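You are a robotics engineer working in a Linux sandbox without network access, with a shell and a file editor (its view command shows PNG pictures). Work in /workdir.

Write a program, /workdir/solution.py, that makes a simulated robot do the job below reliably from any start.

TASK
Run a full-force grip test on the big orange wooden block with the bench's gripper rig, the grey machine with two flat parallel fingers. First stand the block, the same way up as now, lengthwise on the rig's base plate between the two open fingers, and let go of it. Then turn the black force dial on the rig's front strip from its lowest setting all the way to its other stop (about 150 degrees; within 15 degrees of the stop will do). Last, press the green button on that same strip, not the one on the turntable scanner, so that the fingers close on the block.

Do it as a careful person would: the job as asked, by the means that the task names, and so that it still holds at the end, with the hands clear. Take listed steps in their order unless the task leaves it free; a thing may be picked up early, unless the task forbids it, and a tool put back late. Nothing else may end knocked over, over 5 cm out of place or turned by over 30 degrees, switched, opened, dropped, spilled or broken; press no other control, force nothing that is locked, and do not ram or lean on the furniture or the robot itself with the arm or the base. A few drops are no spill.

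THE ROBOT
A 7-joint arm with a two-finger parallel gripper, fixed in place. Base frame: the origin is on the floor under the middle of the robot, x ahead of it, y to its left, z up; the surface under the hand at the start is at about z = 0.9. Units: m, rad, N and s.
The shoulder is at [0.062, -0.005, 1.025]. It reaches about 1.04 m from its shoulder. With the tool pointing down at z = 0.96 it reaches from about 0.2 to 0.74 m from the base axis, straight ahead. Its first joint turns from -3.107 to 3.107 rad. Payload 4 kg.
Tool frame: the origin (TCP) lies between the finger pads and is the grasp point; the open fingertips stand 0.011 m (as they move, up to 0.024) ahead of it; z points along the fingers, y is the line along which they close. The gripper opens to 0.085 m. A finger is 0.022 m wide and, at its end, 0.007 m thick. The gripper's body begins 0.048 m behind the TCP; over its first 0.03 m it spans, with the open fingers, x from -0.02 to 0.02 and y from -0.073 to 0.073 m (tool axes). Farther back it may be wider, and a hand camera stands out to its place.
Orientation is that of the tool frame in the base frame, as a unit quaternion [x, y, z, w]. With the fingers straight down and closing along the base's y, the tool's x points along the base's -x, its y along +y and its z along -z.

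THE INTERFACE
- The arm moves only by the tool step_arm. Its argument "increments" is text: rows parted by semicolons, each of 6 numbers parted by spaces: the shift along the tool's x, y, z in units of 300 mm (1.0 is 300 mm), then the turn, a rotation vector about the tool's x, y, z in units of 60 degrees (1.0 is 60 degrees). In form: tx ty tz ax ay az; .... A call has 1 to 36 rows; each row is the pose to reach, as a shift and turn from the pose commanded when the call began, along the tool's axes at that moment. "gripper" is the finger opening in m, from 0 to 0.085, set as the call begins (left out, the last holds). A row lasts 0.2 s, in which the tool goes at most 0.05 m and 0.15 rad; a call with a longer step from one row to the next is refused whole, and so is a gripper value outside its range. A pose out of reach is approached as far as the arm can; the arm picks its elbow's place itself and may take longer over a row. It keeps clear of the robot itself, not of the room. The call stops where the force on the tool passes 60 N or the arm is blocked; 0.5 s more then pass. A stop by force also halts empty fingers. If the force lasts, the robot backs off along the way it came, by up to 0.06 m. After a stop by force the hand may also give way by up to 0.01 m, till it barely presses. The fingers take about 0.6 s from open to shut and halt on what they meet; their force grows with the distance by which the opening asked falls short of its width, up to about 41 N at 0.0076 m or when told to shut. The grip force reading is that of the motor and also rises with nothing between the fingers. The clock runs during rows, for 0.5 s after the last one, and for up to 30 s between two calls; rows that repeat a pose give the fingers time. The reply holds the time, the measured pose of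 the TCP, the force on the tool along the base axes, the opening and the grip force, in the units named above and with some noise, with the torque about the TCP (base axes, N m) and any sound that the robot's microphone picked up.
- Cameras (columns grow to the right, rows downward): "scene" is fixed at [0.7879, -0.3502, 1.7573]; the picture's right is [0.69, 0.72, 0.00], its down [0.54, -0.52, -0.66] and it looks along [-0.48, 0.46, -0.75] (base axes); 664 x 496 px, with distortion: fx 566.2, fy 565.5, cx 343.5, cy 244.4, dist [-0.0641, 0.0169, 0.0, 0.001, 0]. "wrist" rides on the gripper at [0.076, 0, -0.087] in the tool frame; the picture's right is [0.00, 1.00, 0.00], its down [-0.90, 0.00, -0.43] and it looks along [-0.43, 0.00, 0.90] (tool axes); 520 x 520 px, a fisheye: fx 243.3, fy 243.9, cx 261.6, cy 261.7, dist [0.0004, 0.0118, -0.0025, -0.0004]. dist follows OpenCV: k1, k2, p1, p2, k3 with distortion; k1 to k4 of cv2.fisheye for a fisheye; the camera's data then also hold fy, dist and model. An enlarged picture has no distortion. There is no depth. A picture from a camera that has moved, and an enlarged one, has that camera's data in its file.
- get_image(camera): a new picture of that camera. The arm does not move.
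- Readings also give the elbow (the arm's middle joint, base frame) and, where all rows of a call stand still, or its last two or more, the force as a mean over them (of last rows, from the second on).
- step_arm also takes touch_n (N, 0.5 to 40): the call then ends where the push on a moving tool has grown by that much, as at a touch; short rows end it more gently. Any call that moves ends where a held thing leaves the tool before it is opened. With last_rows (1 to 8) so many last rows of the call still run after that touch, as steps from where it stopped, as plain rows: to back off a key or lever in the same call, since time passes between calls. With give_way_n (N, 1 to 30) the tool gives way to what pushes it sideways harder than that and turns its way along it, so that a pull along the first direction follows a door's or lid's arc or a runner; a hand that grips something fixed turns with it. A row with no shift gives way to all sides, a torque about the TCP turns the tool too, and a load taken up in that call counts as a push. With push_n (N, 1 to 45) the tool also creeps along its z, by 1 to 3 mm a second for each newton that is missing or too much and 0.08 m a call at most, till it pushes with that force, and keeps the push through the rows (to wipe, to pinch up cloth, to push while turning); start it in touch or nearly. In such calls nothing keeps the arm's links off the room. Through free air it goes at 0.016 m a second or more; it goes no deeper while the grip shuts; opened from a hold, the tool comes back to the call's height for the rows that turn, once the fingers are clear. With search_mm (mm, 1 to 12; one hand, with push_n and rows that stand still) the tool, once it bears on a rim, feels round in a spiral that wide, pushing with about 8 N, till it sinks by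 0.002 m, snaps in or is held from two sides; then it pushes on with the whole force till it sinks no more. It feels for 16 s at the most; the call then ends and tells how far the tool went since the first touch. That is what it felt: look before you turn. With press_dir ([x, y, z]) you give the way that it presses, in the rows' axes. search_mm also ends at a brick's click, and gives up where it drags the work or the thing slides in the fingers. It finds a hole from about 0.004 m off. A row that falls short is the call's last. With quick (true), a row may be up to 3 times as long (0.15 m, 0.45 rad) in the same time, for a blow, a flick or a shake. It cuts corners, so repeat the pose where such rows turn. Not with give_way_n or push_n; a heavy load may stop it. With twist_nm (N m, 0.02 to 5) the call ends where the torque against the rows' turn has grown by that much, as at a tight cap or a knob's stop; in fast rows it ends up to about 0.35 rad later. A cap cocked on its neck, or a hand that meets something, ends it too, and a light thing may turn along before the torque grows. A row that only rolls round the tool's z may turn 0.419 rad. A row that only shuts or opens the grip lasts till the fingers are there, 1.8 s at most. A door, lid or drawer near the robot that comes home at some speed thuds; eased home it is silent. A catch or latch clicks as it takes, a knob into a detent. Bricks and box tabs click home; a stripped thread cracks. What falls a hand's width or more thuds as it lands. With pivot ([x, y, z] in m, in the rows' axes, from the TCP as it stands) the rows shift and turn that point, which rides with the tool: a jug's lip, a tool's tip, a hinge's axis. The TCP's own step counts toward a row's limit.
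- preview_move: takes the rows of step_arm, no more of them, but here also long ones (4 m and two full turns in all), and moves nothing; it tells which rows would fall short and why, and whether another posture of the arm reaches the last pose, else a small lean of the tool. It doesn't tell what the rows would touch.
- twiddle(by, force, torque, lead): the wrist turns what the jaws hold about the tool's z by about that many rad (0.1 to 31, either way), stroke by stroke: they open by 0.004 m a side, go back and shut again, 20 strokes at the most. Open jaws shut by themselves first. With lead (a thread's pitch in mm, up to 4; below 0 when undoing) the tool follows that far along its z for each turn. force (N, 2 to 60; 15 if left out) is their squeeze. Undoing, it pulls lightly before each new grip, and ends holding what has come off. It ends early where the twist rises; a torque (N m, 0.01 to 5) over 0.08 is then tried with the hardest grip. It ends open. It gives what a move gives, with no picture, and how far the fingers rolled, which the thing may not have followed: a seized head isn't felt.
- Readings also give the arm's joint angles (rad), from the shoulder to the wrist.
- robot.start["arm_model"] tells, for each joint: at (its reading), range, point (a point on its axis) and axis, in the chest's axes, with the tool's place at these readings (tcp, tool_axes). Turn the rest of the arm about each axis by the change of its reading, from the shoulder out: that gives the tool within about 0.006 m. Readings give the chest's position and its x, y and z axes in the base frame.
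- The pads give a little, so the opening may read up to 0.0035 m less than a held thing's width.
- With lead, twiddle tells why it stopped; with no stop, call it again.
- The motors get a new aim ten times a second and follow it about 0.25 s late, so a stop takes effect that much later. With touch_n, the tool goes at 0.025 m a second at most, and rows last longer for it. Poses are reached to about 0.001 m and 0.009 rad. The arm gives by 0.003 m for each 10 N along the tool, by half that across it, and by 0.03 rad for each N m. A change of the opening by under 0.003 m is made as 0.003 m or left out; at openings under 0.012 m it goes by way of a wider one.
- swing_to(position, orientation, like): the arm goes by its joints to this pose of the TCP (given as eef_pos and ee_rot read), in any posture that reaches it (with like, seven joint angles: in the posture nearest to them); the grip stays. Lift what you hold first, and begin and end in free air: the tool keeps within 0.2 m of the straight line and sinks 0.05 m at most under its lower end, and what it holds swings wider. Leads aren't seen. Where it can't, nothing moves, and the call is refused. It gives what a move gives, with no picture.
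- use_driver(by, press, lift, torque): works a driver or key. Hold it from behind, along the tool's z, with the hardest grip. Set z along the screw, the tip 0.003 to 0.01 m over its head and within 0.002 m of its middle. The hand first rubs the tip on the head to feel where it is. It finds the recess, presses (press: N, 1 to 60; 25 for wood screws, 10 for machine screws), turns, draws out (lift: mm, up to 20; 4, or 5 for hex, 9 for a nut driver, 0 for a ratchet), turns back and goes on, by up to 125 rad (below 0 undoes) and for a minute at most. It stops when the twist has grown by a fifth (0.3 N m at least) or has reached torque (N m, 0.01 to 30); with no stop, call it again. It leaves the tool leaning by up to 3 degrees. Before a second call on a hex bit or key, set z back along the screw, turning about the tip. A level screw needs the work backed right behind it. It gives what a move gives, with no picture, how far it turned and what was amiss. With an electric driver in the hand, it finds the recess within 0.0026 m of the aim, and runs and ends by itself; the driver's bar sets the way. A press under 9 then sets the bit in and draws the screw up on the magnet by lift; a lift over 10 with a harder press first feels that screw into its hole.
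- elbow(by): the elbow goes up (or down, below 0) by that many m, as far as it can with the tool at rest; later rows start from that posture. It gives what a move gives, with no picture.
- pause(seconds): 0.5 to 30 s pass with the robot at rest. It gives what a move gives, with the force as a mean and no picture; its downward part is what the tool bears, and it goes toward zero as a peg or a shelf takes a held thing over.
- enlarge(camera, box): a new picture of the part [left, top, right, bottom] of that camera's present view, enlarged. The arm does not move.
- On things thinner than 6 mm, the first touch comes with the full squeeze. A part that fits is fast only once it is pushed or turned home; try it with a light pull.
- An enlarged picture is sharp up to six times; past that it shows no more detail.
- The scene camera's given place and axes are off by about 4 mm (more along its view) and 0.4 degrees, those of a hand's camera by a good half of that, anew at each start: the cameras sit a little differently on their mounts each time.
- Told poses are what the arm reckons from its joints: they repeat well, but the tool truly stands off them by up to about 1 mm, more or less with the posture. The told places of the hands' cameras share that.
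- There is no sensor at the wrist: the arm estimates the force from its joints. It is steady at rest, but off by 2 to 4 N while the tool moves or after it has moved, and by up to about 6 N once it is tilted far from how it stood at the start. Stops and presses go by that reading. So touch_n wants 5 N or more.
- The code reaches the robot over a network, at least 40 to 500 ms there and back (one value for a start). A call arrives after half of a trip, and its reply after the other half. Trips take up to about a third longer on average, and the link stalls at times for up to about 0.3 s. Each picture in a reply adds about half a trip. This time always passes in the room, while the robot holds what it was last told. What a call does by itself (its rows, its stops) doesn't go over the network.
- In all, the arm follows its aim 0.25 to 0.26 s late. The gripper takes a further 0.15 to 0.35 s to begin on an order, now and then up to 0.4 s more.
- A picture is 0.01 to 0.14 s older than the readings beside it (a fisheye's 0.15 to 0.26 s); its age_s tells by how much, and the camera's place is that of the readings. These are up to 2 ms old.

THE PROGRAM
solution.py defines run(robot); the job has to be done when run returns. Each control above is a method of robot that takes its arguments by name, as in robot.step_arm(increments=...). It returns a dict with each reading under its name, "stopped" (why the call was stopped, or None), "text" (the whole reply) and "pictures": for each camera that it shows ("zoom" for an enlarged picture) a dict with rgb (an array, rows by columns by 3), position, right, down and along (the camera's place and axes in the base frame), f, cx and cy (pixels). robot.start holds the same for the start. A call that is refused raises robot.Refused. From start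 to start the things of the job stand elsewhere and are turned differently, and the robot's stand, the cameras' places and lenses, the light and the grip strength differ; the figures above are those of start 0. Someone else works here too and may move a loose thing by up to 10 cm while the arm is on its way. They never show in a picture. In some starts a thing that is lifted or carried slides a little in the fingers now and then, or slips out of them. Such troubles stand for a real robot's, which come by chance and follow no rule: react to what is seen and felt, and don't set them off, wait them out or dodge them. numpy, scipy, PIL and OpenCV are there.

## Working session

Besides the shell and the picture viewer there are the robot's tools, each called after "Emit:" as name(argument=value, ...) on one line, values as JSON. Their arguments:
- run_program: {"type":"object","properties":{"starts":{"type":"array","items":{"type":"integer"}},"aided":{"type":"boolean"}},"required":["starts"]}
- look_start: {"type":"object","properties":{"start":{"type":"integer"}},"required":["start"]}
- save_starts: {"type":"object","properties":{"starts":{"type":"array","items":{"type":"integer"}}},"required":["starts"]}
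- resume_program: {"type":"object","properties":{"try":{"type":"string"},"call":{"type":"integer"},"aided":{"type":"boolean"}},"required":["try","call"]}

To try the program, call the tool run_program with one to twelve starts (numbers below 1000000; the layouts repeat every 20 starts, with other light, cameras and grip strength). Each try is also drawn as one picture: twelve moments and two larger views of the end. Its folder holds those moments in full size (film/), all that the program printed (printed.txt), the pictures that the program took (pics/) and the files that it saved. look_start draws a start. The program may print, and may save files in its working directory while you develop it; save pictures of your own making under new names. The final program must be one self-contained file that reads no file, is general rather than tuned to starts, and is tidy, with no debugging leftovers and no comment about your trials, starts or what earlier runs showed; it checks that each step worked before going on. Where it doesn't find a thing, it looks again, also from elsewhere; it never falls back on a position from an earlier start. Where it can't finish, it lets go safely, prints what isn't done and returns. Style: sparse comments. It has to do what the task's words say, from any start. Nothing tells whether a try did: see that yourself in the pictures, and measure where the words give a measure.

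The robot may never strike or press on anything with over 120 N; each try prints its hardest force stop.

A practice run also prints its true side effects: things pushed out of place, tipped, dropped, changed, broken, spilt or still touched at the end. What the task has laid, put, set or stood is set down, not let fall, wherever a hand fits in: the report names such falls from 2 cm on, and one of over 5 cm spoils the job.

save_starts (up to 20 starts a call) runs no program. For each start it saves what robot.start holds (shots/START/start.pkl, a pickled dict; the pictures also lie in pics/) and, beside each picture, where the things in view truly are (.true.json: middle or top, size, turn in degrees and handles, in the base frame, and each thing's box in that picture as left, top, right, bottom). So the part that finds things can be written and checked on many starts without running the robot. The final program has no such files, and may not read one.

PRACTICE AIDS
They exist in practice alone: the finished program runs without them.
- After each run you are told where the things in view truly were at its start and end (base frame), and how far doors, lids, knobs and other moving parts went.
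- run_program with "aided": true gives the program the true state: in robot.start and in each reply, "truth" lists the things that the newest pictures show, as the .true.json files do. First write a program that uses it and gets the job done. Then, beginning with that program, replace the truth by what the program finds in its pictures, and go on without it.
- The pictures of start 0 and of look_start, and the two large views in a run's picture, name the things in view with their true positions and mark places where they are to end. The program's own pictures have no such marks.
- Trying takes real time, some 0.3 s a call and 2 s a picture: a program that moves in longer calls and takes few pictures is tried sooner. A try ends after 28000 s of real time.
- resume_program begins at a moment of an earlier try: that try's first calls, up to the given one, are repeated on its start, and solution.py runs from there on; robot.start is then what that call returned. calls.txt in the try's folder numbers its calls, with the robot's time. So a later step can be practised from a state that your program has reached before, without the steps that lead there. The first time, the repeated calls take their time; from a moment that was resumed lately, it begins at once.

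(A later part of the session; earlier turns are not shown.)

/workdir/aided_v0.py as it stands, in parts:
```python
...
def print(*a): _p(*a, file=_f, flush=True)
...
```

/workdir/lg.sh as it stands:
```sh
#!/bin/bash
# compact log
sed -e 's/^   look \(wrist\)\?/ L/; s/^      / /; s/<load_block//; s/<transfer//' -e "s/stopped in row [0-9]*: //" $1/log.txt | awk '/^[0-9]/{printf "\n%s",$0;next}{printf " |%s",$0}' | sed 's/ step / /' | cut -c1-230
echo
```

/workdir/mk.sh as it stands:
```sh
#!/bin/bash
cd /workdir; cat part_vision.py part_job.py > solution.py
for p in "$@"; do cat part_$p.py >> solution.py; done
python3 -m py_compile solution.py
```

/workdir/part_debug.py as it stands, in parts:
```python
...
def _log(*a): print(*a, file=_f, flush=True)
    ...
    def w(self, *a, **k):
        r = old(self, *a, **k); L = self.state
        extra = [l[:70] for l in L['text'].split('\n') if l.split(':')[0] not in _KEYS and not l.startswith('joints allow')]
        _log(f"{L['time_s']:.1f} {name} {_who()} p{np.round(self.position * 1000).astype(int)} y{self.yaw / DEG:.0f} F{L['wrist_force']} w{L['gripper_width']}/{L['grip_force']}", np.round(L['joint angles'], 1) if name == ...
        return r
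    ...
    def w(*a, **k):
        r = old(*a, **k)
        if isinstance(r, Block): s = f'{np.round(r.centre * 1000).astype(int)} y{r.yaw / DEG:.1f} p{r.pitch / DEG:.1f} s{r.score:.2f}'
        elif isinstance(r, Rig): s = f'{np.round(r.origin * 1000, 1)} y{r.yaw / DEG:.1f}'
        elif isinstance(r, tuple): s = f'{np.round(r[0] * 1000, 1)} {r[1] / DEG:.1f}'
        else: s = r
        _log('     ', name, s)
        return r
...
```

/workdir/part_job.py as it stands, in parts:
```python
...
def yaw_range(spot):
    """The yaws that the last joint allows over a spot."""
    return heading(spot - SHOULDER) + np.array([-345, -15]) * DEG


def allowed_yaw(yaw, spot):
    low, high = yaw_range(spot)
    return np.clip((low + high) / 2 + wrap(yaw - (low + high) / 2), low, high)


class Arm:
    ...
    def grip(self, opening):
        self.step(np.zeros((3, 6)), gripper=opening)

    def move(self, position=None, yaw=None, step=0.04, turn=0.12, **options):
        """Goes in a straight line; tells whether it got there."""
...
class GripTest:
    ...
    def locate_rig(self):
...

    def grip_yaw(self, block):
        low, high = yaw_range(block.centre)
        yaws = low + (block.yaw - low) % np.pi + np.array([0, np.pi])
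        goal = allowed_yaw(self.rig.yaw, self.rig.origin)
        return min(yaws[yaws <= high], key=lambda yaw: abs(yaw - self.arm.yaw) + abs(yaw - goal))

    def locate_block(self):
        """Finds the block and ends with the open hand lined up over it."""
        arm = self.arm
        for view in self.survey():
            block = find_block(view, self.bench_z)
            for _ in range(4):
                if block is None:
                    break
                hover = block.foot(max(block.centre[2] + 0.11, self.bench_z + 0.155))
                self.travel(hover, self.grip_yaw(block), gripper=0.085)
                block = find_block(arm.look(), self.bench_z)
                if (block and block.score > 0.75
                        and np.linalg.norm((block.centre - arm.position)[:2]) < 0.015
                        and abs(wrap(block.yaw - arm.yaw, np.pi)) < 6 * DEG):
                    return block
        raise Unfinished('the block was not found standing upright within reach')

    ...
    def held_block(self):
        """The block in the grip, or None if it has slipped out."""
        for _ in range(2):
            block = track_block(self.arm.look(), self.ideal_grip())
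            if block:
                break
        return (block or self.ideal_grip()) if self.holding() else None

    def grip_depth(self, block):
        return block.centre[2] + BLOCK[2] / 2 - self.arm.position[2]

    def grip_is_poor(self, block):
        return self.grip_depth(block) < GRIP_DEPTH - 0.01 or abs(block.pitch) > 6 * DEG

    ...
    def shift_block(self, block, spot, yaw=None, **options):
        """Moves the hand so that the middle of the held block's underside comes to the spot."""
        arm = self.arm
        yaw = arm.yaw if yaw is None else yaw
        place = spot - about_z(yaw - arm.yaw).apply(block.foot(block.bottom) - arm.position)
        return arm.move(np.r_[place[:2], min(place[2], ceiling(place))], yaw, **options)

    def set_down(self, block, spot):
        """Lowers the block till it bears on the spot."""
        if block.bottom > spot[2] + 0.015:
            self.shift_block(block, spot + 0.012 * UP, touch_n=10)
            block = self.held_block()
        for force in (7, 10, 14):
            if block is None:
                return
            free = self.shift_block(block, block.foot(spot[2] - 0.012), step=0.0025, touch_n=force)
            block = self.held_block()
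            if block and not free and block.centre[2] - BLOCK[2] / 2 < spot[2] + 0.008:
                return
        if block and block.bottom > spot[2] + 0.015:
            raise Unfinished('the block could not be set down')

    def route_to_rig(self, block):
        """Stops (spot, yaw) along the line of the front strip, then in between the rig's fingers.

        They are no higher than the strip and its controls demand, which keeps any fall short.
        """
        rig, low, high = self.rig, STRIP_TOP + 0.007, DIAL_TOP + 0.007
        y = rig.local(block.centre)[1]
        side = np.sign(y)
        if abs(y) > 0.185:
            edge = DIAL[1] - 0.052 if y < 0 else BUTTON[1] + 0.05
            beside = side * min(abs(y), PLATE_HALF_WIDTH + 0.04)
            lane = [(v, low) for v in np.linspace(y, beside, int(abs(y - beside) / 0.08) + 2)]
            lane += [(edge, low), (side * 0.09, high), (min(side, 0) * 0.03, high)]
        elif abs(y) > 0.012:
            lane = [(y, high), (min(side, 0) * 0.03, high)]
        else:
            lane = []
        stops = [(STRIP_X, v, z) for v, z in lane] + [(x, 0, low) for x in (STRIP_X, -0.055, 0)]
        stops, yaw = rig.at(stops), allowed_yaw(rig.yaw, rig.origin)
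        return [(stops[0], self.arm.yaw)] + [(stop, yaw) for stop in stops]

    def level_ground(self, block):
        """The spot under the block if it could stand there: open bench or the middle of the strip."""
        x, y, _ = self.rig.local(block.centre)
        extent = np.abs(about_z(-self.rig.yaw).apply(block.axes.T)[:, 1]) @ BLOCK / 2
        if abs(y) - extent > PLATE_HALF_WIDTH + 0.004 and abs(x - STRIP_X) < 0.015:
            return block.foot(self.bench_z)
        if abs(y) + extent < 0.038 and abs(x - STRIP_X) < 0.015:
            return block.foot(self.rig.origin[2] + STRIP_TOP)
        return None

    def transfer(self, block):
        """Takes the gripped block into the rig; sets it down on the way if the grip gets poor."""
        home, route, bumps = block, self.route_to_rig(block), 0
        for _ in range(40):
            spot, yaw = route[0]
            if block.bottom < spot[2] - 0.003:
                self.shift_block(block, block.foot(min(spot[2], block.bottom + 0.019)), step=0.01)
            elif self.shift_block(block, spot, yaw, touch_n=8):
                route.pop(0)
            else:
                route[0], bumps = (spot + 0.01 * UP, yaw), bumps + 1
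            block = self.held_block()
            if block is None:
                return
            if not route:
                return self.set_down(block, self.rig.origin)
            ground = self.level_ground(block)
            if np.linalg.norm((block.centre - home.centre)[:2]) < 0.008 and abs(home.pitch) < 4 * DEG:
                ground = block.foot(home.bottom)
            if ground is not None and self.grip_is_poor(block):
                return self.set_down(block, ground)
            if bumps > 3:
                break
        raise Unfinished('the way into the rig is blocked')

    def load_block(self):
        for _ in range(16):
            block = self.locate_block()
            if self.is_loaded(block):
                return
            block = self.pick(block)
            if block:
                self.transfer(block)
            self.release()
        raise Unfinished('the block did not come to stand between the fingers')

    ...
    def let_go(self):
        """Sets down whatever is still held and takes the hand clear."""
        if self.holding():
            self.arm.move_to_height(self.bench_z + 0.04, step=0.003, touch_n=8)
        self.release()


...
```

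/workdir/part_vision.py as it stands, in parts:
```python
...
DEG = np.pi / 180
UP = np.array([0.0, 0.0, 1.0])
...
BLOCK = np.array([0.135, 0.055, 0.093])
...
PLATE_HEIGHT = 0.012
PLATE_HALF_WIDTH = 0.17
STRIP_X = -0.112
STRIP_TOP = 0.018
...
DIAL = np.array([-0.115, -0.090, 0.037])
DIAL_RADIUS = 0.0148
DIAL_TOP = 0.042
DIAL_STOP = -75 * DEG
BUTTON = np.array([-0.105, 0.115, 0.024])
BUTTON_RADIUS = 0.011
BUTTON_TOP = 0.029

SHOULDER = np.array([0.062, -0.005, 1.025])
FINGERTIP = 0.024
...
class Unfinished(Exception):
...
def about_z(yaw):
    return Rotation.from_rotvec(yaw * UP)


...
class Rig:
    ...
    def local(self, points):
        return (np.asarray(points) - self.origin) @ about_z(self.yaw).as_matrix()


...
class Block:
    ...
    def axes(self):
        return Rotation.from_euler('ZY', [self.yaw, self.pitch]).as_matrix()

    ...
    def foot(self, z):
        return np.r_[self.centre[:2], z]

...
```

```bash
cd /workdir && python3 - <<'E'
s=open('part_job.py').read()
a=s.index("    def grip_yaw(self, block):"); b=s.index("    def locate_block(self):")
s=s[:a]+'''    def grip_yaw(self, block):
        """Of the yaws that line the hand up with the block, the one that leaves least to turn."""
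        low, high = yaw_range(block.centre)
        yaws = low + (block.yaw - low) % np.pi + np.pi * np.arange(3)
        goal = allowed_yaw(self.rig.yaw, self.rig.origin)
        return min(yaws[yaws <= max(high, goal + 8 * DEG)], key=lambda yaw: abs(yaw - goal))

'''+s[b:]
s=s.replace('''        if block.bottom > spot[2] + 0.015:
            self.shift_block(block, spot + 0.012 * UP, touch_n=10)
            block = self.held_block()
''','''        if np.linalg.norm(block.foot(block.bottom) - spot) > 0.015:
            gap = np.clip(block.bottom - spot[2], 0.002, 0.012)
            self.shift_block(block, spot + gap * UP, touch_n=10)
            block = self.held_block()
''')
a=s.index("    def level_ground(self, block):"); b=s.index("    def transfer(self, block):")
s=s[:a]+'''    def level_ground(self, block):
        """A spot on the bench or the strip that the block can reach without rising, or None."""
        x, y, z = self.rig.local(block.centre) - BLOCK[2] / 2 * UP
        extent = np.abs(about_z(-self.rig.yaw).apply(block.axes.T)[:, 1]) @ BLOCK / 2
        beside = PLATE_HALF_WIDTH + extent + 0.006
        if abs(y) > (PLATE_HALF_WIDTH if z < STRIP_TOP - 0.008 else beside):
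            return self.rig.at([x, np.sign(y) * max(abs(y), beside), -PLATE_HEIGHT])
        off_dial = abs(y - DIAL[1]) > extent + DIAL_RADIUS + 0.003 or z < DIAL_TOP - 0.008
        on_strip = abs(x - STRIP_X) < 0.015 and 0.02 - PLATE_HALF_WIDTH < y < BUTTONS_FROM_Y - extent
        return self.rig.at([x, y, STRIP_TOP]) if off_dial and on_strip else None

'''+s[b:]
open('part_job.py','w').write(s)
v=open('part_vision.py').read()
v=v.replace("BUTTON_TOP = 0.029\n","BUTTON_TOP = 0.029\nBUTTONS_FROM_Y = 0.038\n")
open('part_vision.py','w').write(v)
E
cat > part_exp.py <<'E'


# practice only: loosen the grip at chosen places of the route
_PLANS = [
    [('y', -0.199, 'drag'), ('y', -0.185, 'stop'), ('y', -0.17, 'stop'), ('y', -0.12, 'stop'), ('y', -0.10, 'drag')],
    [('y', -0.215, 'drag'), ('y', -0.139, 'drag'), ('y', -0.045, 'stop'), ('x', -0.07, 'stop'), ('x', -0.04, 'drag')],
    [('y', -0.19, 'drag'), ('y', -0.16, 'drag'), ('y', -0.135, 'stop'), ('y', -0.06, 'drag'), ('x', -0.015, 'stop')],
    [('t', -90, 'stop'), ('y', -0.125, 'stop'), ('y', -0.11, 'stop'), ('y', -0.08, 'stop'), ('y', -0.055, 'stop')],
    [('t', -90, 'drag'), ('y', -0.15, 'stop'), ('y', -0.02, 'drag'), ('x', -0.09, 'drag'), ('x', -0.06, 'stop'), ('x', -0.03, 'stop')],
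]
_plan = []
_shift = GripTest.shift_block
def _shift_block(self, block, spot, yaw=None, **options):
    if _plan and yaw is not None:
        kind, at, how = _plan[0]
        a, b = self.rig.local(block.foot(block.bottom)), self.rig.local(spot)
        u, v = {'x': (a[0], b[0]), 'y': (a[1], b[1]), 't': (self.arm.yaw / DEG, yaw / DEG)}[kind]
        if kind == 't' and abs(a[1]) < 0.2 or kind == 'y' and u > at + 0.004:
            _plan.pop(0)
        elif u - 0.004 <= at < v and v - u > 0.008 and (kind != 'x' or abs(a[1]) < 0.01):
            _plan.pop(0)
            s = max(at - u, 0) / (v - u)
            y0 = self.arm.yaw
            goal = spot - about_z(yaw - y0).apply(block.foot(block.bottom) - self.arm.position)
            _shift(self, block, self.rig.at(a + s * (b - a)), y0 + s * (yaw - y0), **options)
            _log('0 LOOSEN', kind, at, how)
            self.arm.grip(0.060); self.arm.grip(BLOCK[1] - 0.005)
            return how == 'drag' and self.arm.move(goal, yaw, **options)
    return _shift(self, block, spot, yaw, **options)
GripTest.shift_block = _shift_block
def run(robot):
    t = [t for t in robot.start['truth'] if t['name'] == 'wooden block'][0]
    k = {14: 0, 127: 1, 95: 2, 23: 3, -159: 4, 79: 0, 45: 1, 76: 2, 4: 4, 56: 3}.get(round(t['yaw']), 0)
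    _plan[:] = _PLANS[k]
    test = GripTest(robot)
    try:
        test.locate_rig(); test.load_block(); print('loaded; plan', k, 'left', _plan)
    except Unfinished as e:
        print('FAILED', e, k, _plan); test.let_go()
E
./mk.sh debug exp
```

```text
(no output)
```

Emit:
run_program(starts=[3,4,14,18,15], aided=true)

```text
start 3: the program ran to its end; ended at 225 s after 151 calls; force stops 0; side effects: none; picture: runs/020_start3/film.png
truly, at the start (base frame, m): wooden block middle [0.447, -0.067, 0.946], turned 14.0 degrees; gripper test bed top [0.576, 0.32, 0.912], turned 180.0 degrees; grip force dial middle [0.461, 0.23, 0.945], turned to -75.0 degrees (shut -75.0, open 75.0); close button middle [0.471, 0.435, 0.936], slid to -0.0 (shut 0.0, open 0.004); scan button middle [0.591, -0.145, 0.951], slid to -0.0 (shut 0.0, open 0.004); scanner turntable middle [0.721, -0.06, 0.952], turned to 0.0 degrees (shut 0.0, open 360.0)
truly, at the end (base frame, m): wooden block middle [0.576, 0.318, 0.958], turned 180.0 degrees; grip force dial middle [0.461, 0.23, 0.945], turned to -74.8 degrees (shut -75.0, open 75.0); close button middle [0.471, 0.435, 0.936], slid to -0.0 (shut 0.0, open 0.004); gripper finger middle [0.608, 0.257, 0.947], slid to 0.0 (shut 0.0, open 0.05); gripper finger middle [0.608, 0.383, 0.947], slid to 0.0 (shut 0.0, open 0.05); open button middle [0.471, 0.37, 0.936], slid to -0.0 (shut 0.0, open 0.004); black mains lead middle [0.91, 0.222, 0.919]; left workbench drawer middle [0.552, 0.029, 0.776], slid to 0.0 (shut 0.0, open 0.465); scanner turntable middle [0.721, -0.06, 0.952], turned to 0.0 degrees (shut 0.0, open 360.0)
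truly, parts that move: grip force dial turns from -75 (shut) to 75 (open) degrees: -75 at the start, -75 to -74.8 on the way, -74.8 at the end; close button slides from 0 (shut) to 4 (open) mm: -0 at the start, -0 to -0 on the way, -0 at the end; scan button slides from 0 (shut) to 4 (open) mm: -0 at the start, -0 to -0 on the way, -0 at the end; scanner turntable turns from 0 (shut) to 360 (open) degrees: 0 at the start, 0 to 0 on the way, 0 at the end; open button slides from 0 (shut) to 4 (open) mm: -0 at the start, -0 to -0 on the way, -0 at the end; gripper finger slides from 0 (shut) to 50 (open) mm: 0 at the start, 0 to 0 on the way, 0 at the end; left workbench drawer slides from 0 (shut) to 465 (open) mm: 0 at the start, 0 to 0 on the way, 0 at the end
loaded; plan 0 left []

start 4: the program ran to its end; ended at 208 s after 191 calls; force stops 0; side effects: none; picture: runs/020_start4/film.png
truly, at the start (base frame, m): wooden block middle [0.47, -0.12, 0.946], turned 127.0 degrees; gripper test bed top [0.576, 0.32, 0.912], turned 180.0 degrees; grip force dial middle [0.461, 0.23, 0.945], turned to -75.0 degrees (shut -75.0, open 75.0); close button middle [0.471, 0.435, 0.936], slid to -0.0 (shut 0.0, open 0.004); open button middle [0.471, 0.37, 0.936], slid to -0.0 (shut 0.0, open 0.004); gripper finger middle [0.608, 0.257, 0.947], slid to 0.0 (shut 0.0, open 0.05); gripper finger middle [0.608, 0.383, 0.947], slid to 0.0 (shut 0.0, open 0.05)
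truly, at the end (base frame, m): wooden block middle [0.576, 0.321, 0.958], turned -179.0 degrees; grip force dial middle [0.461, 0.23, 0.945], turned to -75.0 degrees (shut -75.0, open 75.0); close button middle [0.471, 0.435, 0.936], slid to -0.0 (shut 0.0, open 0.004); gripper finger middle [0.608, 0.383, 0.947], slid to 0.0 (shut 0.0, open 0.05); gripper finger middle [0.608, 0.257, 0.947], slid to 0.0 (shut 0.0, open 0.05); open button middle [0.471, 0.37, 0.936], slid to -0.0 (shut 0.0, open 0.004); black mains lead middle [0.91, 0.222, 0.919]; scanner turntable middle [0.721, -0.06, 0.952], turned to 0.0 degrees (shut 0.0, open 360.0)
truly, parts that move: grip force dial turns from -75 (shut) to 75 (open) degrees: -75 at the start, -75 to -75 on the way, -75 at the end; close button slides from 0 (shut) to 4 (open) mm: -0 at the start, -0 to -0 on the way, -0 at the end; open button slides from 0 (shut) to 4 (open) mm: -0 at the start, -0 to -0 on the way, -0 at the end; gripper finger slides from 0 (shut) to 50 (open) mm: 0 at the start, 0 to 0 on the way, 0 at the end; scan button slides from 0 (shut) to 4 (open) mm: -0 at the start, -0 to -0 on the way, -0 at the end; scanner turntable turns from 0 (shut) to 360 (open) degrees: 0 at the start, 0 to 0 on the way, 0 at the end
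loaded; plan 1 left []

start 14: the program ran to its end; ended at 173 s after 144 calls; force stops 0; side effects: none; picture: runs/020_start14/film.png
truly, at the start (base frame, m): wooden block middle [0.527, 0.046, 0.946], turned 95.0 degrees; gripper test bed top [0.576, 0.32, 0.912], turned 180.0 degrees; grip force dial middle [0.461, 0.23, 0.945], turned to -75.0 degrees (shut -75.0, open 75.0); close button middle [0.471, 0.435, 0.936], slid to -0.0 (shut 0.0, open 0.004); open button middle [0.471, 0.37, 0.936], slid to -0.0 (shut 0.0, open 0.004)
truly, at the end (base frame, m): wooden block middle [0.579, 0.32, 0.958], turned 180.0 degrees; grip force dial middle [0.461, 0.23, 0.945], turned to -75.0 degrees (shut -75.0, open 75.0); close button middle [0.471, 0.435, 0.936], slid to -0.0 (shut 0.0, open 0.004); gripper finger middle [0.608, 0.257, 0.947], slid to 0.0 (shut 0.0, open 0.05); gripper finger middle [0.608, 0.383, 0.947], slid to 0.0 (shut 0.0, open 0.05); open button middle [0.471, 0.37, 0.936], slid to -0.0 (shut 0.0, open 0.004); black mains lead middle [0.91, 0.222, 0.919]; scanner turntable middle [0.721, -0.06, 0.952], turned to 0.0 degrees (shut 0.0, open 360.0)
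truly, parts that move: grip force dial turns from -75 (shut) to 75 (open) degrees: -75 at the start, -75 to -75 on the way, -75 at the end; close button slides from 0 (shut) to 4 (open) mm: -0 at the start, -0 to -0 on the way, -0 at the end; open button slides from 0 (shut) to 4 (open) mm: -0 at the start, -0 to -0 on the way, -0 at the end; gripper finger slides from 0 (shut) to 50 (open) mm: 0 at the start, 0 to 0 on the way, 0 at the end; scan button slides from 0 (shut) to 4 (open) mm: -0 at the start, -0 to -0 on the way, -0 at the end; scanner turntable turns from 0 (shut) to 360 (open) degrees: 0 at the start, 0 to 0 on the way, 0 at the end
loaded; plan 2 left []

start 18: the program ran to its end; ended at 187 s after 142 calls; force stops 0; side effects: block tipped; block was dropped, not set down; wooden block was let fall 6 cm into its place; picture: runs/020_start18/film.png
truly, at the start (base frame, m): wooden block middle [0.512, 0.145, 0.946], turned 23.0 degrees; gripper test bed top [0.576, 0.37, 0.912], turned 180.0 degrees; grip force dial middle [0.461, 0.28, 0.945], turned to -75.0 degrees (shut -75.0, open 75.0); close button middle [0.471, 0.485, 0.936], slid to -0.0 (shut 0.0, open 0.004); gripper finger middle [0.608, 0.307, 0.947], slid to 0.0 (shut 0.0, open 0.05); scanner turntable middle [0.721, -0.01, 0.952], turned to 0.0 degrees (shut 0.0, open 360.0)
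truly, at the end (base frame, m): wooden block middle [0.414, 0.387, 0.952], turned -159.0 degrees; gripper test bed top [0.576, 0.37, 0.912], turned 180.0 degrees; grip force dial middle [0.461, 0.28, 0.945], turned to -74.9 degrees (shut -75.0, open 75.0); close button middle [0.471, 0.485, 0.936], slid to -0.0 (shut 0.0, open 0.004); open button middle [0.471, 0.42, 0.935], slid to 0.0011 (shut 0.0, open 0.004); gripper finger middle [0.608, 0.433, 0.947], slid to 0.0 (shut 0.0, open 0.05); gripper finger middle [0.608, 0.307, 0.947], slid to 0.0 (shut 0.0, open 0.05)
truly, parts that move: grip force dial turns from -75 (shut) to 75 (open) degrees: -75 at the start, -75 to -74.9 on the way, -74.9 at the end; close button slides from 0 (shut) to 4 (open) mm: -0 at the start, -0 to -0 on the way, -0 at the end; gripper finger slides from 0 (shut) to 50 (open) mm: 0 at the start, 0 to 0 on the way, 0 at the end; scanner turntable turns from 0 (shut) to 360 (open) degrees: 0 at the start, 0 to 0 on the way, 0 at the end; open button slides from 0 (shut) to 4 (open) mm: -0 at the start, -0 to 1.1 on the way, 1.1 at the end; scan button slides from 0 (shut) to 4 (open) mm: -0 at the start, -0 to -0 on the way, -0 at the end
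FAILED the block was not found standing upright within reach 3 [('y', -0.055, 'stop')]

start 15: the program ran to its end; ended at 140 s after 112 calls; force stops 0; side effects: none; picture: runs/020_start15/film.png
truly, at the start (base frame, m): wooden block middle [0.604, 0.081, 0.946], turned -159.0 degrees; gripper test bed top [0.626, 0.32, 0.912], turned 180.0 degrees; grip force dial middle [0.511, 0.23, 0.945], turned to -75.0 degrees (shut -75.0, open 75.0); close button middle [0.521, 0.435, 0.936], slid to -0.0 (shut 0.0, open 0.004); open button middle [0.521, 0.37, 0.936], slid to -0.0 (shut 0.0, open 0.004)
truly, at the end (base frame, m): wooden block middle [0.625, 0.32, 0.958], turned 0.0 degrees; gripper test bed top [0.626, 0.32, 0.912], turned 180.0 degrees; grip force dial middle [0.511, 0.23, 0.945], turned to -75.0 degrees (shut -75.0, open 75.0); close button middle [0.521, 0.435, 0.936], slid to -0.0 (shut 0.0, open 0.004); gripper finger middle [0.658, 0.257, 0.947], slid to 0.0 (shut 0.0, open 0.05); gripper finger middle [0.658, 0.383, 0.947], slid to 0.0 (shut 0.0, open 0.05); open button middle [0.521, 0.37, 0.936], slid to -0.0 (shut 0.0, open 0.004); black mains lead middle [0.96, 0.222, 0.919]; scanner turntable middle [0.771, -0.06, 0.952], turned to 0.0 degrees (shut 0.0, open 360.0)
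truly, parts that move: grip force dial turns from -75 (shut) to 75 (open) degrees: -75 at the start, -75 to -75 on the way, -75 at the end; close button slides from 0 (shut) to 4 (open) mm: -0 at the start, -0 to -0 on the way, -0 at the end; open button slides from 0 (shut) to 4 (open) mm: -0 at the start, -0 to -0 on the way, -0 at the end; gripper finger slides from 0 (shut) to 50 (open) mm: 0 at the start, 0 to 0 on the way, 0 at the end; scanner turntable turns from 0 (shut) to 360 (open) degrees: 0 at the start, 0 to 0 on the way, 0 at the end; scan button slides from 0 (shut) to 4 (open) mm: -0 at the start, -0 to -0 on the way, -0 at the end
loaded; plan 4 left [('x', -0.06, 'stop'), ('x', -0.03, 'stop')]
```

```bash
cd /workdir && cat > lg2.py <<'E'
import sys,re,numpy as np
run=sys.argv[1]; rig=np.array(eval(sys.argv[2]))
out=[];p=None
for l in open(run+'/log.txt'):
    if 'LOOSEN' in l: out.append('\n**'+l[9:].strip()+'**'); continue
    m=re.match(r'([\d.]+) step (\S*) p\[(.*?)\] y(\S+) F.*? w([\d.]+)/([\d.]+)(.*)',l)
    if m:
        p=np.array(m[3].split(),float); who=m[2]
        if who.startswith('grip<pick'): out.append('\nGRIP')
        if who.startswith('grip<release'): out.append('REL')
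        if 'left the tool' in m[7]: out.append('OUT')
    m=re.match(r'   look wrist \[(.*)\] (\S+) (\S+)',l)
    if m and p is not None and (who.startswith(('transfer','set_down','grip<pick','_shift','grip<_shift','move_to_height<release'))):
        c=np.array(eval(m[1]))*1000; q=c-rig*1000
        out.append(('s' if who.startswith('set_down') else '')+f'({q[0]:.0f},{q[1]:.0f},{q[2]-46.5:.0f} d{c[2]+46.5-p[2]:.0f}'+(f' t{m[3]}' if float(m[3])>1 else '')+')')
print(' '.join(out))
E
python3 lg2.py runs/020_start18 "[.576,.37,.912]"; python3 lg2.py runs/020_start3 "[.576,.32,.912]"; python3 lg2.py runs/020_start4 "[.576,.32,.912]"
```

```text
GRIP (-65,-224,-12 d28) (-65,-224,8 d28) (-65,-224,26 d28) (-106,-222,-12 d-10) (-106,-222,-12 d-12) REL (-106,-222,-12 d-68) 
GRIP (-107,-222,-12 d28) (-107,-221,6 d28) (-107,-221,-6 d-4 t5) (-108,-222,-6 d-4 t5) (-108,-222,-6 d-4 t5) (-108,-222,-6 d-4 t5) REL (-99,-229,-6 d-62 t13) 
GRIP (-96,-236,-12 d24) (-96,-236,6 d26) (-96,-236,26 d24) (-110,-235,28 d26) 
**t -90 stop** (-109,-244,-12 d-14) (-109,-244,-12 d-16) REL (-109,-244,-12 d-68) 
GRIP (-110,-243,-12 d28) (-110,-244,8 d28) (-109,-244,26 d28) (-111,-243,28 d28) (-111,-243,28 d28) (-114,-210,26 d28) (-113,-142,28 d28) (-113,-142,46 d28) (-113,-142,50 d28) 
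**y -0.125 stop** (-113,-124,40 d16) (-113,-125,58 d18) (-113,-126,62 d16) 
**y -0.11 stop** (-113,-110,40 d-4) (-113,-110,60 d-4) (-113,-109,70 d-4) (-112,-90,70 d-4) 
**y -0.08 stop** (-162,17,-6 d-78 t95) (-162,17,-6 d-78 t95) REL (-162,17,-6 d-78 t95) REL

GRIP (-129,-386,-12 d26) (-129,-386,6 d28) (-130,-386,26 d28) (-109,-387,26 d26) (-114,-384,28 d28) (-113,-328,26 d28) (-114,-270,26 d28) (-112,-212,26 d28) 
**y -0.199 drag** (-109,-197,-12 d-12) (-109,-197,-12 d-12) REL (-109,-198,-12 d-68) 
GRIP (-109,-198,-12 d26) (-109,-198,6 d28) (-110,-198,26 d26) (-112,-197,28 d26) (-112,-198,28 d28) (-113,-198,26 d28) 
**y -0.185 stop** (-113,-184,18 d18) (-113,-185,36 d16) 
**y -0.17 stop** (-112,-171,18 d-2) (-113,-171,36 d-2) (-113,-171,46 d-0) (-112,-142,46 d-2) (-112,-143,30 d-2) (-112,-143,18 d-0) REL (-112,-143,18 d-38) 
GRIP (-112,-143,18 d26) (-112,-143,36 d26) (-112,-143,52 d26) (-112,-142,52 d28) (-113,-143,50 d26) 
**y -0.12 stop** (-113,-120,40 d14 t2) (-113,-121,58 d14) (-113,-121,62 d14) 
**y -0.1 drag** (-112,-30,40 d-6) (-112,-30,32 d-6) (-112,-30,18 d-6) REL (-112,-30,18 d-38) 
GRIP (-112,-30,18 d28) (-112,-30,38 d28) (-112,-30,52 d28) (-113,-29,50 d28) (-112,-29,52 d28) (-112,-31,52 d28) (-112,-1,28 d28) (-55,-2,28 d28) (-1,-1,22 d24) (0,-2,12 d22) (0,-2,0 d24) REL (0,-2,-0 d-56)

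GRIP (-105,-439,-12 d28) (-105,-439,8 d28) (-105,-439,26 d26) (-113,-440,28 d28) (-112,-439,28 d28) (-112,-361,26 d28) (-112,-286,26 d28) 
**y -0.215 drag** (-115,-211,-12 d-12) (-115,-210,-12 d-12) REL (-115,-210,-12 d-68) 
GRIP (-115,-210,-12 d26) (-115,-210,8 d26) (-115,-209,26 d26) (-111,-210,28 d26) (-112,-210,28 d26) (-111,-210,28 d28) (-111,-141,22 d20) (-112,-141,42 d22) (-111,-140,50 d20) 
**y -0.139 drag** (-112,-132,18 d-12) (-112,-132,18 d-12) REL (-112,-133,18 d-38) 
GRIP (-112,-133,18 d26) (-112,-133,38 d28) (-111,-133,52 d26) (-112,-133,50 d28) (-111,-133,52 d28) 
**y -0.045 stop** (-111,-44,18 d-6) (-111,-44,18 d-6) REL (-111,-44,18 d-38) 
GRIP (-111,-44,18 d28) (-111,-44,36 d28) (-111,-45,52 d28) (-111,-44,52 d28) (-111,-44,52 d28) (-112,-30,52 d28) (-113,1,26 d28) 
**x -0.07 stop** (-51,1,14 d14 t12) (-52,2,32 d14 t12) (-51,1,50 d14 t12) (-56,2,50 d14 t12) 
**x -0.04 drag** (-26,10,12 d-24 t10) (-26,6,10 d-42 t9) REL (-26,6,10 d-44 t9) 
GRIP (-26,6,10 d26 t9) (-26,5,28 d26 t9) (-26,6,38 d26 t9) (-45,7,14 d2 t10) (-46,6,30 d0 t12) (-46,6,48 d0 t12) (-113,1,48 d-0 t12) (-113,2,40 d-0 t12) (-111,2,24 d2 t10) REL (-116,2,18 d-38) 
GRIP (-116,2,18 d26) (-116,2,28 d28) (-111,1,28 d26) (-112,1,28 d28) (-54,0,28 d28) (0,0,26 d26) (-1,0,12 d26) (0,1,0 d28) REL (0,1,-0 d-56)
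```

```bash
cd /workdir && grep -A1 'look wrist .* \(9\|13\)$' runs/020_start18/log.txt runs/020_start4/log.txt | grep find_block | cut -c1-120; python3 - <<'E'
s=open('part_job.py').read()
a=s.index("    def set_down(self, block, spot):"); b=s.index("        for force in (7, 10, 14):")
s=s[:a]+'''    def set_down(self, block, spot):
        """Brings the block over the spot and lowers it till it bears on it."""
        if np.linalg.norm((block.centre - spot)[:2]) > 0.003:
            self.shift_block(block, np.r_[spot[:2], block.bottom + 0.003], touch_n=10)
            block = self.held_block()
'''+s[b:]
a=s.index("    def level_ground(self, block):"); b=s.index("    def load_block(self):")
s=s[:a]+'''    def level_ground(self, block):
        """A spot on the bench, the plate or the strip that the block can reach without rising."""
        x, y, _ = self.rig.local(block.centre)
        if not -PLATE_HALF_WIDTH < y < BUTTON[1]:
            extent = np.abs(about_z(-self.rig.yaw).apply(block.axes.T)[:, 1]) @ BLOCK / 2
            y = np.sign(y) * max(abs(y), PLATE_HALF_WIDTH + extent + 0.01)
            return self.rig.at([x, y, -PLATE_HEIGHT])
        if x < STRIP_X - 0.045:
            return block.foot(self.bench_z)
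        if x > STRIP_X + 0.02 and abs(y) < 0.03:
            return self.rig.origin
        y = DIAL[1] - DIAL_BERTH if y < DIAL[1] else np.clip(y, DIAL[1] + DIAL_BERTH, 0)
        return self.rig.at([STRIP_X, y, STRIP_TOP])

    def transfer(self, block):
        """Takes the gripped block into the rig; sets it down on the way if the grip gets poor."""
        route, bumps = self.route_to_rig(block), 0
        for _ in range(40):
            (spot, yaw), depth, stopped = route[0], self.grip_depth(block), False
            if block.bottom < spot[2] - 0.003:
                self.shift_block(block, block.foot(min(spot[2], block.bottom + 0.019)), step=0.01)
            elif self.shift_block(block, spot, yaw, touch_n=8):
                route.pop(0)
            else:
                stopped = True
            block = self.held_block()
            if block is None:
                return
            if not route or self.grip_is_poor(block):
                return self.set_down(block, self.level_ground(block))
            if stopped and self.grip_depth(block) > depth - 0.004:
                route[0], bumps = (spot + 0.01 * UP, yaw), bumps + 1
            if bumps > 3:
                break
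        raise Unfinished('the way into the rig is blocked')

'''+s[b:]
s=s.replace("edge = DIAL[1] - 0.052 if y < 0 else BUTTON[1] + 0.05","edge = DIAL[1] - DIAL_BERTH if y < 0 else BUTTON[1] + DIAL_BERTH")
open('part_job.py','w').write(s)
v=open('part_vision.py').read()
v=v.replace("BUTTONS_FROM_Y = 0.038\n","").replace("DIAL_STOP = -75 * DEG\n","DIAL_STOP = -75 * DEG\nDIAL_BERTH = 0.052\n")
open('part_vision.py','w').write(v)
E
./mk.sh debug exp
```

```text
runs/020_start18/log.txt-      find_block [479 132 941] y24.1 p0.0 s0.93
runs/020_start18/log.txt-      find_block [482 135 950] y23.9 p0.0 s0.94
runs/020_start4/log.txt-      find_block [543 324 973] y10.9 p0.0 s0.82
runs/020_start4/log.txt-      find_block [543 323 973] y10.4 p0.0 s0.89
```

Emit:
run_program(starts=[3,4,14,18,15], aided=true)

```text
start 3: the program ran to its end; ended at 282 s after 186 calls; force stops 0; side effects: none; picture: runs/021_start3/film.png
truly, at the start (base frame, m): wooden block middle [0.447, -0.067, 0.946], turned 14.0 degrees; gripper test bed top [0.576, 0.32, 0.912], turned 180.0 degrees; grip force dial middle [0.461, 0.23, 0.945], turned to -75.0 degrees (shut -75.0, open 75.0); close button middle [0.471, 0.435, 0.936], slid to -0.0 (shut 0.0, open 0.004); scan button middle [0.591, -0.145, 0.951], slid to -0.0 (shut 0.0, open 0.004); scanner turntable middle [0.721, -0.06, 0.952], turned to 0.0 degrees (shut 0.0, open 360.0)
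truly, at the end (base frame, m): wooden block middle [0.576, 0.319, 0.958], turned 180.0 degrees; grip force dial middle [0.461, 0.23, 0.945], turned to -74.7 degrees (shut -75.0, open 75.0); close button middle [0.471, 0.435, 0.936], slid to -0.0 (shut 0.0, open 0.004); gripper finger middle [0.608, 0.257, 0.947], slid to 0.0 (shut 0.0, open 0.05); gripper finger middle [0.608, 0.383, 0.947], slid to 0.0 (shut 0.0, open 0.05); open button middle [0.471, 0.37, 0.936], slid to -0.0 (shut 0.0, open 0.004); black mains lead middle [0.91, 0.222, 0.919]; left workbench drawer middle [0.552, 0.029, 0.776], slid to 0.0 (shut 0.0, open 0.465); scanner turntable middle [0.721, -0.06, 0.952], turned to 0.0 degrees (shut 0.0, open 360.0)
truly, parts that move: grip force dial turns from -75 (shut) to 75 (open) degrees: -75 at the start, -75 to -74.7 on the way, -74.7 at the end; close button slides from 0 (shut) to 4 (open) mm: -0 at the start, -0 to -0 on the way, -0 at the end; scan button slides from 0 (shut) to 4 (open) mm: -0 at the start, -0 to -0 on the way, -0 at the end; scanner turntable turns from 0 (shut) to 360 (open) degrees: 0 at the start, 0 to 0 on the way, 0 at the end; open button slides from 0 (shut) to 4 (open) mm: -0 at the start, -0 to -0 on the way, -0 at the end; gripper finger slides from 0 (shut) to 50 (open) mm: 0 at the start, 0 to 0 on the way, 0 at the end; left workbench drawer slides from 0 (shut) to 465 (open) mm: 0 at the start, 0 to 0 on the way, 0 at the end
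loaded; plan 0 left []

start 4: the program ran to its end; ended at 388 s after 341 calls; force stops 0; side effects: none; picture: runs/021_start4/film.png
truly, at the start (base frame, m): wooden block middle [0.47, -0.12, 0.946], turned 127.0 degrees; gripper test bed top [0.576, 0.32, 0.912], turned 180.0 degrees; grip force dial middle [0.461, 0.23, 0.945], turned to -75.0 degrees (shut -75.0, open 75.0); close button middle [0.471, 0.435, 0.936], slid to -0.0 (shut 0.0, open 0.004); open button middle [0.471, 0.37, 0.936], slid to -0.0 (shut 0.0, open 0.004); gripper finger middle [0.608, 0.257, 0.947], slid to 0.0 (shut 0.0, open 0.05); gripper finger middle [0.608, 0.383, 0.947], slid to 0.0 (shut 0.0, open 0.05)
truly, at the end (base frame, m): wooden block middle [0.395, 0.168, 0.965], turned 162.0 degrees; gripper test bed top [0.576, 0.32, 0.912], turned 180.0 degrees; grip force dial middle [0.461, 0.23, 0.945], turned to -74.6 degrees (shut -75.0, open 75.0); close button middle [0.471, 0.435, 0.936], slid to -0.0 (shut 0.0, open 0.004); open button middle [0.471, 0.37, 0.936], slid to -0.0 (shut 0.0, open 0.004); gripper finger middle [0.608, 0.257, 0.947], slid to 0.0 (shut 0.0, open 0.05); gripper finger middle [0.608, 0.383, 0.947], slid to 0.0 (shut 0.0, open 0.05); scan button middle [0.591, -0.145, 0.951], slid to -0.0 (shut 0.0, open 0.004); scanner turntable middle [0.721, -0.06, 0.952], turned to 0.0 degrees (shut 0.0, open 360.0)
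truly, parts that move: grip force dial turns from -75 (shut) to 75 (open) degrees: -75 at the start, -75 to -74.6 on the way, -74.6 at the end; close button slides from 0 (shut) to 4 (open) mm: -0 at the start, -0 to -0 on the way, -0 at the end; open button slides from 0 (shut) to 4 (open) mm: -0 at the start, -0 to -0 on the way, -0 at the end; gripper finger slides from 0 (shut) to 50 (open) mm: 0 at the start, 0 to 0 on the way, 0 at the end; scan button slides from 0 (shut) to 4 (open) mm: -0 at the start, -0 to -0 on the way, -0 at the end; scanner turntable turns from 0 (shut) to 360 (open) degrees: 0 at the start, 0 to 0 on the way, 0 at the end
FAILED the block did not come to stand between the fingers 1 [('y', -0.045, 'stop'), ('x', -0.07, 'stop'), ('x', -0.04, 'drag')]

start 14: the program ran to its end; ended at 139 s after 107 calls; force stops 0; side effects: none; picture: runs/021_start14/film.png
truly, at the start (base frame, m): wooden block middle [0.527, 0.046, 0.946], turned 95.0 degrees; gripper test bed top [0.576, 0.32, 0.912], turned 180.0 degrees; grip force dial middle [0.461, 0.23, 0.945], turned to -75.0 degrees (shut -75.0, open 75.0); close button middle [0.471, 0.435, 0.936], slid to -0.0 (shut 0.0, open 0.004); open button middle [0.471, 0.37, 0.936], slid to -0.0 (shut 0.0, open 0.004)
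truly, at the end (base frame, m): wooden block middle [0.575, 0.319, 0.958], turned -180.0 degrees; grip force dial middle [0.461, 0.23, 0.945], turned to -75.0 degrees (shut -75.0, open 75.0); close button middle [0.471, 0.435, 0.936], slid to -0.0 (shut 0.0, open 0.004); gripper finger middle [0.608, 0.257, 0.947], slid to 0.0 (shut 0.0, open 0.05); gripper finger middle [0.608, 0.383, 0.947], slid to 0.0 (shut 0.0, open 0.05); open button middle [0.471, 0.37, 0.936], slid to -0.0 (shut 0.0, open 0.004); black mains lead middle [0.91, 0.222, 0.919]; scanner turntable middle [0.721, -0.06, 0.952], turned to 0.0 degrees (shut 0.0, open 360.0)
truly, parts that move: grip force dial turns from -75 (shut) to 75 (open) degrees: -75 at the start, -75 to -74.9 on the way, -75 at the end; close button slides from 0 (shut) to 4 (open) mm: -0 at the start, -0 to -0 on the way, -0 at the end; open button slides from 0 (shut) to 4 (open) mm: -0 at the start, -0 to -0 on the way, -0 at the end; gripper finger slides from 0 (shut) to 50 (open) mm: 0 at the start, 0 to 0 on the way, 0 at the end; scan button slides from 0 (shut) to 4 (open) mm: -0 at the start, -0 to -0 on the way, -0 at the end; scanner turntable turns from 0 (shut) to 360 (open) degrees: 0 at the start, 0 to 0 on the way, 0 at the end
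loaded; plan 2 left [('x', -0.015, 'stop')]

start 18: the program ran to its end; ended at 277 s after 228 calls; force stops 0; side effects: none; picture: runs/021_start18/film.png
truly, at the start (base frame, m): wooden block middle [0.512, 0.145, 0.946], turned 23.0 degrees; gripper test bed top [0.576, 0.37, 0.912], turned 180.0 degrees; grip force dial middle [0.461, 0.28, 0.945], turned to -75.0 degrees (shut -75.0, open 75.0); close button middle [0.471, 0.485, 0.936], slid to -0.0 (shut 0.0, open 0.004); gripper finger middle [0.608, 0.307, 0.947], slid to 0.0 (shut 0.0, open 0.05); scanner turntable middle [0.721, -0.01, 0.952], turned to 0.0 degrees (shut 0.0, open 360.0)
truly, at the end (base frame, m): wooden block middle [0.574, 0.371, 0.958], turned -180.0 degrees; grip force dial middle [0.461, 0.28, 0.945], turned to -74.8 degrees (shut -75.0, open 75.0); close button middle [0.471, 0.485, 0.936], slid to -0.0 (shut 0.0, open 0.004); gripper finger middle [0.608, 0.307, 0.947], slid to 0.0 (shut 0.0, open 0.05); gripper finger middle [0.608, 0.433, 0.947], slid to 0.0 (shut 0.0, open 0.05); open button middle [0.471, 0.42, 0.936], slid to -0.0 (shut 0.0, open 0.004); black mains lead middle [0.91, 0.272, 0.919]; scanner turntable middle [0.721, -0.01, 0.952], turned to 0.0 degrees (shut 0.0, open 360.0)
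truly, parts that move: grip force dial turns from -75 (shut) to 75 (open) degrees: -75 at the start, -75 to -74.8 on the way, -74.8 at the end; close button slides from 0 (shut) to 4 (open) mm: -0 at the start, -0 to -0 on the way, -0 at the end; gripper finger slides from 0 (shut) to 50 (open) mm: 0 at the start, 0 to 0 on the way, 0 at the end; scanner turntable turns from 0 (shut) to 360 (open) degrees: 0 at the start, 0 to 0 on the way, 0 at the end; open button slides from 0 (shut) to 4 (open) mm: -0 at the start, -0 to -0 on the way, -0 at the end; scan button slides from 0 (shut) to 4 (open) mm: -0 at the start, -0 to -0 on the way, -0 at the end
loaded; plan 3 left []

start 15: the program ran to its end; ended at 140 s after 110 calls; force stops 0; side effects: none; picture: runs/021_start15/film.png
truly, at the start (base frame, m): wooden block middle [0.604, 0.081, 0.946], turned -159.0 degrees; gripper test bed top [0.626, 0.32, 0.912], turned 180.0 degrees; grip force dial middle [0.511, 0.23, 0.945], turned to -75.0 degrees (shut -75.0, open 75.0); close button middle [0.521, 0.435, 0.936], slid to -0.0 (shut 0.0, open 0.004); open button middle [0.521, 0.37, 0.936], slid to -0.0 (shut 0.0, open 0.004)
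truly, at the end (base frame, m): wooden block middle [0.625, 0.319, 0.958], turned 0.0 degrees; gripper test bed top [0.626, 0.32, 0.912], turned 180.0 degrees; grip force dial middle [0.511, 0.23, 0.945], turned to -75.0 degrees (shut -75.0, open 75.0); close button middle [0.521, 0.435, 0.936], slid to -0.0 (shut 0.0, open 0.004); gripper finger middle [0.658, 0.257, 0.947], slid to 0.0 (shut 0.0, open 0.05); gripper finger middle [0.658, 0.383, 0.947], slid to 0.0 (shut 0.0, open 0.05); open button middle [0.521, 0.37, 0.936], slid to -0.0 (shut 0.0, open 0.004); black mains lead middle [0.96, 0.222, 0.919]; scanner turntable middle [0.771, -0.06, 0.952], turned to 0.0 degrees (shut 0.0, open 360.0)
truly, parts that move: grip force dial turns from -75 (shut) to 75 (open) degrees: -75 at the start, -75 to -75 on the way, -75 at the end; close button slides from 0 (shut) to 4 (open) mm: -0 at the start, -0 to -0 on the way, -0 at the end; open button slides from 0 (shut) to 4 (open) mm: -0 at the start, -0 to -0 on the way, -0 at the end; gripper finger slides from 0 (shut) to 50 (open) mm: 0 at the start, 0 to 0 on the way, 0 at the end; scanner turntable turns from 0 (shut) to 360 (open) degrees: 0 at the start, 0 to 0 on the way, 0 at the end; scan button slides from 0 (shut) to 4 (open) mm: -0 at the start, -0 to -0 on the way, -0 at the end
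loaded; plan 4 left [('x', -0.06, 'stop'), ('x', -0.03, 'stop')]
```

```bash
cd /workdir && python3 lg2.py runs/021_start4 "[.576,.32,.912]" | cut -c1-330 | head -16; ./lg.sh runs/021_start4 | awk '/LOOSEN y -0.139/{f=1} f' | sed -n 1,22p | cut -c1-215
```

```text
GRIP (-106,-440,-12 d28) (-106,-440,8 d28) (-106,-440,26 d28) (-113,-441,28 d28) (-112,-439,-12 d-12) (-112,-439,-12 d-12) REL (-112,-439,-12 d-68) 
GRIP (-112,-438,-12 d26) (-111,-438,6 d26) (-112,-436,-10 d-10 t2) (-112,-438,-12 d-10) REL (-112,-437,-12 d-68) 
GRIP (-112,-438,-12 d26) (-112,-437,-12 d6) (-112,-437,-12 d6) REL (-112,-437,-12 d-68) 
GRIP (-112,-437,-12 d26) (-111,-437,8 d28) (-112,-437,26 d26) (-112,-437,26 d26) (-113,-437,26 d28) (-113,-361,26 d26) (-112,-285,26 d28) 
**y -0.215 drag** (-111,-210,-12 d-12) (-110,-208,-12 d-12) REL (-110,-208,-12 d-68) 
GRIP (-110,-209,-12 d26) (-110,-210,8 d28) (-111,-209,26 d26) (-112,-208,28 d26) (-112,-210,28 d28) (-112,-209,26 d26) (-112,-141,28 d26) (-112,-140,46 d28) (-112,-140,52 d28) 
**y -0.139 drag** (-166,-132,10 d-14 t23) (-165,-133,10 d-14 t22) (-167,-133,10 d-12 t20) (-169,-132,12 d-6 t15) REL (-175,-132,8 d-42 t19) 
GRIP (-175,-132,8 d26 t19) (-175,-131,8 d8 t19) (-176,-131,8 d8 t19) (-176,-131,8 d8 t19) (-176,-131,8 d10 t19) REL (-175,-132,8 d-48 t19) 
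GRIP (-176,-132,8 d26 t19) (-175,-133,26 d26 t19) (-175,-133,8 d28 t19) (-175,-133,8 d26 t19) (-175,-132,8 d28 t19) REL (-175,-132,8 d-48 t19) 
GRIP (-175,-132,8 d28 t19) (-175,-132,26 d28 t19) (-175,-132,8 d26 t19) (-175,-132,8 d26 t19) (-175,-132,8 d26 t19) REL (-175,-132,8 d-48 t19) 
GRIP (-176,-132,8 d26 t19) (-175,-132,24 d24 t19) (-175,-133,10 d24 t19) (-175,-133,8 d24 t20) (-174,-132,10 d24 t19) REL (-175,-133,8 d-46 t19) 
GRIP (-175,-133,8 d28 t19) (-175,-134,26 d26 t18) (-175,-134,8 d26 t19) (-175,-133,8 d26 t18) (-174,-133,8 d26 t19) REL (-174,-134,8 d-46 t19) 
GRIP (-175,-133,8 d26 t19) (-175,-135,24 d24 t16) (-175,-134,10 d24 t17) (-175,-134,10 d24 t18) (-174,-134,10 d24 t19) REL (-174,-137,8 d-48 t19) 
GRIP (-175,-136,8 d28 t19) (-174,-137,28 d28 t18) (-175,-136,8 d26 t19) (-174,-136,10 d28 t19) (-175,-136,8 d26 t18) REL (-175,-138,8 d-46 t18) 
GRIP (-176,-138,8 d28 t18) (-175,-139,26 d28 t18) (-176,-139,8 d28 t18) (-175,-139,10 d28 t18) (-176,-139,8 d28 t18) REL (-176,-140,8 d-46 t18) 
0 LOOSEN y -0.139 drag
128.3 grip<_shift_block p[ 458  181 1030] y0 F[-0.8, 0.6, 0.9] w0.0608/0.4  
129.8 grip<_shift_block p[ 458  181 1030] y0 F[-0.8, 0.3, 1.1] w0.055/19.4  
131.2 _shift_block p[ 458  188 1030] y-0 F[-1.3, -2.0, 1.9] w0.055/18.9  ['the force on the tool changed by as much as was aske'] | L [0.41, 0.188, 0.969] 180.0 23 | track_block [407 188 970] y-0.2 p-23.6 s0.90
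132.9 _shift_block<set_down p[ 459  188 1030] y0 F[0.4, -2.3, 1.4] w0.0547/18.8  ['the force on the tool changed by as much as was aske'] | L [0.411, 0.187, 0.969] -180.0 22 | track_block [408 187 970] y0.2 p-22.6 s
134.9 _shift_block<set_down p[ 458  187 1028] y0 F[-0.6, -0.6, 0.9] w0.0547/19.7  ['the force on the tool changed by as much as was aske'] | L [0.409, 0.187, 0.969] -180.0 20 | track_block [407 187 969] y0.0 p-21.6 
137.4 _shift_block<set_down p[ 460  187 1023] y-0 F[1.6, -5.3, 13.0] w0.055/18.2   | L [0.407, 0.188, 0.97] 180.0 15 | track_block [405 187 969] y-0.3 p-16.0 s0.99
139.9 grip<release p[ 459  187 1023] y-0 F[0.5, -0.5, 0.5] w0.0694/0.0  
141.1 move_to_height<release p[ 459  188 1054] y-0 F[-0.3, 1.0, 0.3] w0.0694/0.0   | L [0.401, 0.188, 0.966] 180.0 19 | find_block [395 185 958] y176.2 p0.0 s0.74
143.1 travel<locate_block p[ 395  185 1068] y-3 F[0.4, 1.0, 0.7] w0.0851/0.0   | L [0.401, 0.188, 0.966] 180.0 19 | find_block [388 190 976] y-3.3 p0.0 s0.73
144.5 travel<locate_block p[ 388  189 1086] y-4 F[-0.1, 0.7, 0.2] w0.0851/0.0   | L [0.401, 0.188, 0.966] 180.0 19 | find_block [390 189 973] y-3.1 p0.0 s0.77
145.9 pick p[ 391  189 1086] y-3 F[-0.3, 1.3, 1.0] w0.0784/0.2  
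150.4 pick p[390 189 994] y-3 F[-0.5, 0.7, 0.6] w0.0784/0.0   | L [0.401, 0.188, 0.966] 180.0 19 | track_block [400 187 965] y-0.3 p-18.7 s0.97
151.8 move_to_height<pick p[390 189 986] y-3 F[-0.3, 1.2, 0.5] w0.0784/0.2  
153.9 grip<pick p[390 189 986] y-3 F[0.5, -0.7, -0.6] w0.0576/32.4   | L [0.401, 0.188, 0.966] 179.0 19 | track_block [399 188 965] y-0.7 p-18.7 s0.99
156.2 _shift_block p[ 390  189 1005] y-3 F[-0.1, -0.4, 3.2] w0.055/19.0   | L [0.401, 0.189, 0.966] 177.0 19 | track_block [399 189 966] y-2.6 p-18.7 s0.98
157.8 _shift_block<set_down p[ 390  190 1005] y-3 F[-1.8, -1.3, 1.1] w0.055/18.5  ['the force on the tool changed by as much as was aske'] | L [0.4, 0.189, 0.966] 177.0 19 | track_block [398 189 966] y-2.9 p-18.4 s0
159.5 _shift_block<set_down p[ 390  189 1004] y-3 F[-0.1, -0.3, 0.5] w0.0547/18.4  ['the force on the tool changed by as much as was aske'] | L [0.4, 0.189, 0.966] 177.0 19 | track_block [398 189 966] y-3.1 p-18.6 s
161.5 _shift_block<set_down p[ 389  190 1003] y-3 F[-0.1, 0.4, 0.4] w0.0547/18.9  ['the force on the tool changed by as much as was aske'] | L [0.4, 0.189, 0.966] 177.0 19 | track_block [398 189 965] y-3.2 p-18.6 s0
163.4 grip<release p[ 390  189 1003] y-3 F[0.7, 1.4, 0.0] w0.0694/0.0  
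164.7 move_to_height<release p[ 390  189 1061] y-3 F[-0.6, 0.4, 0.9] w0.0694/0.1   | L [0.401, 0.188, 0.966] 177.0 19 | find_block [390 189 974] y173.7 p0.0 s0.74
167.0 travel<locate_block p[ 390  189 1084] y-6 F[-0.9, 0.9, 1.2] w0.0851/0.0   | L [0.401, 0.188, 0.966] 177.0 19 | find_block [390 189 974] y-5.8 p0.0 s0.78
```

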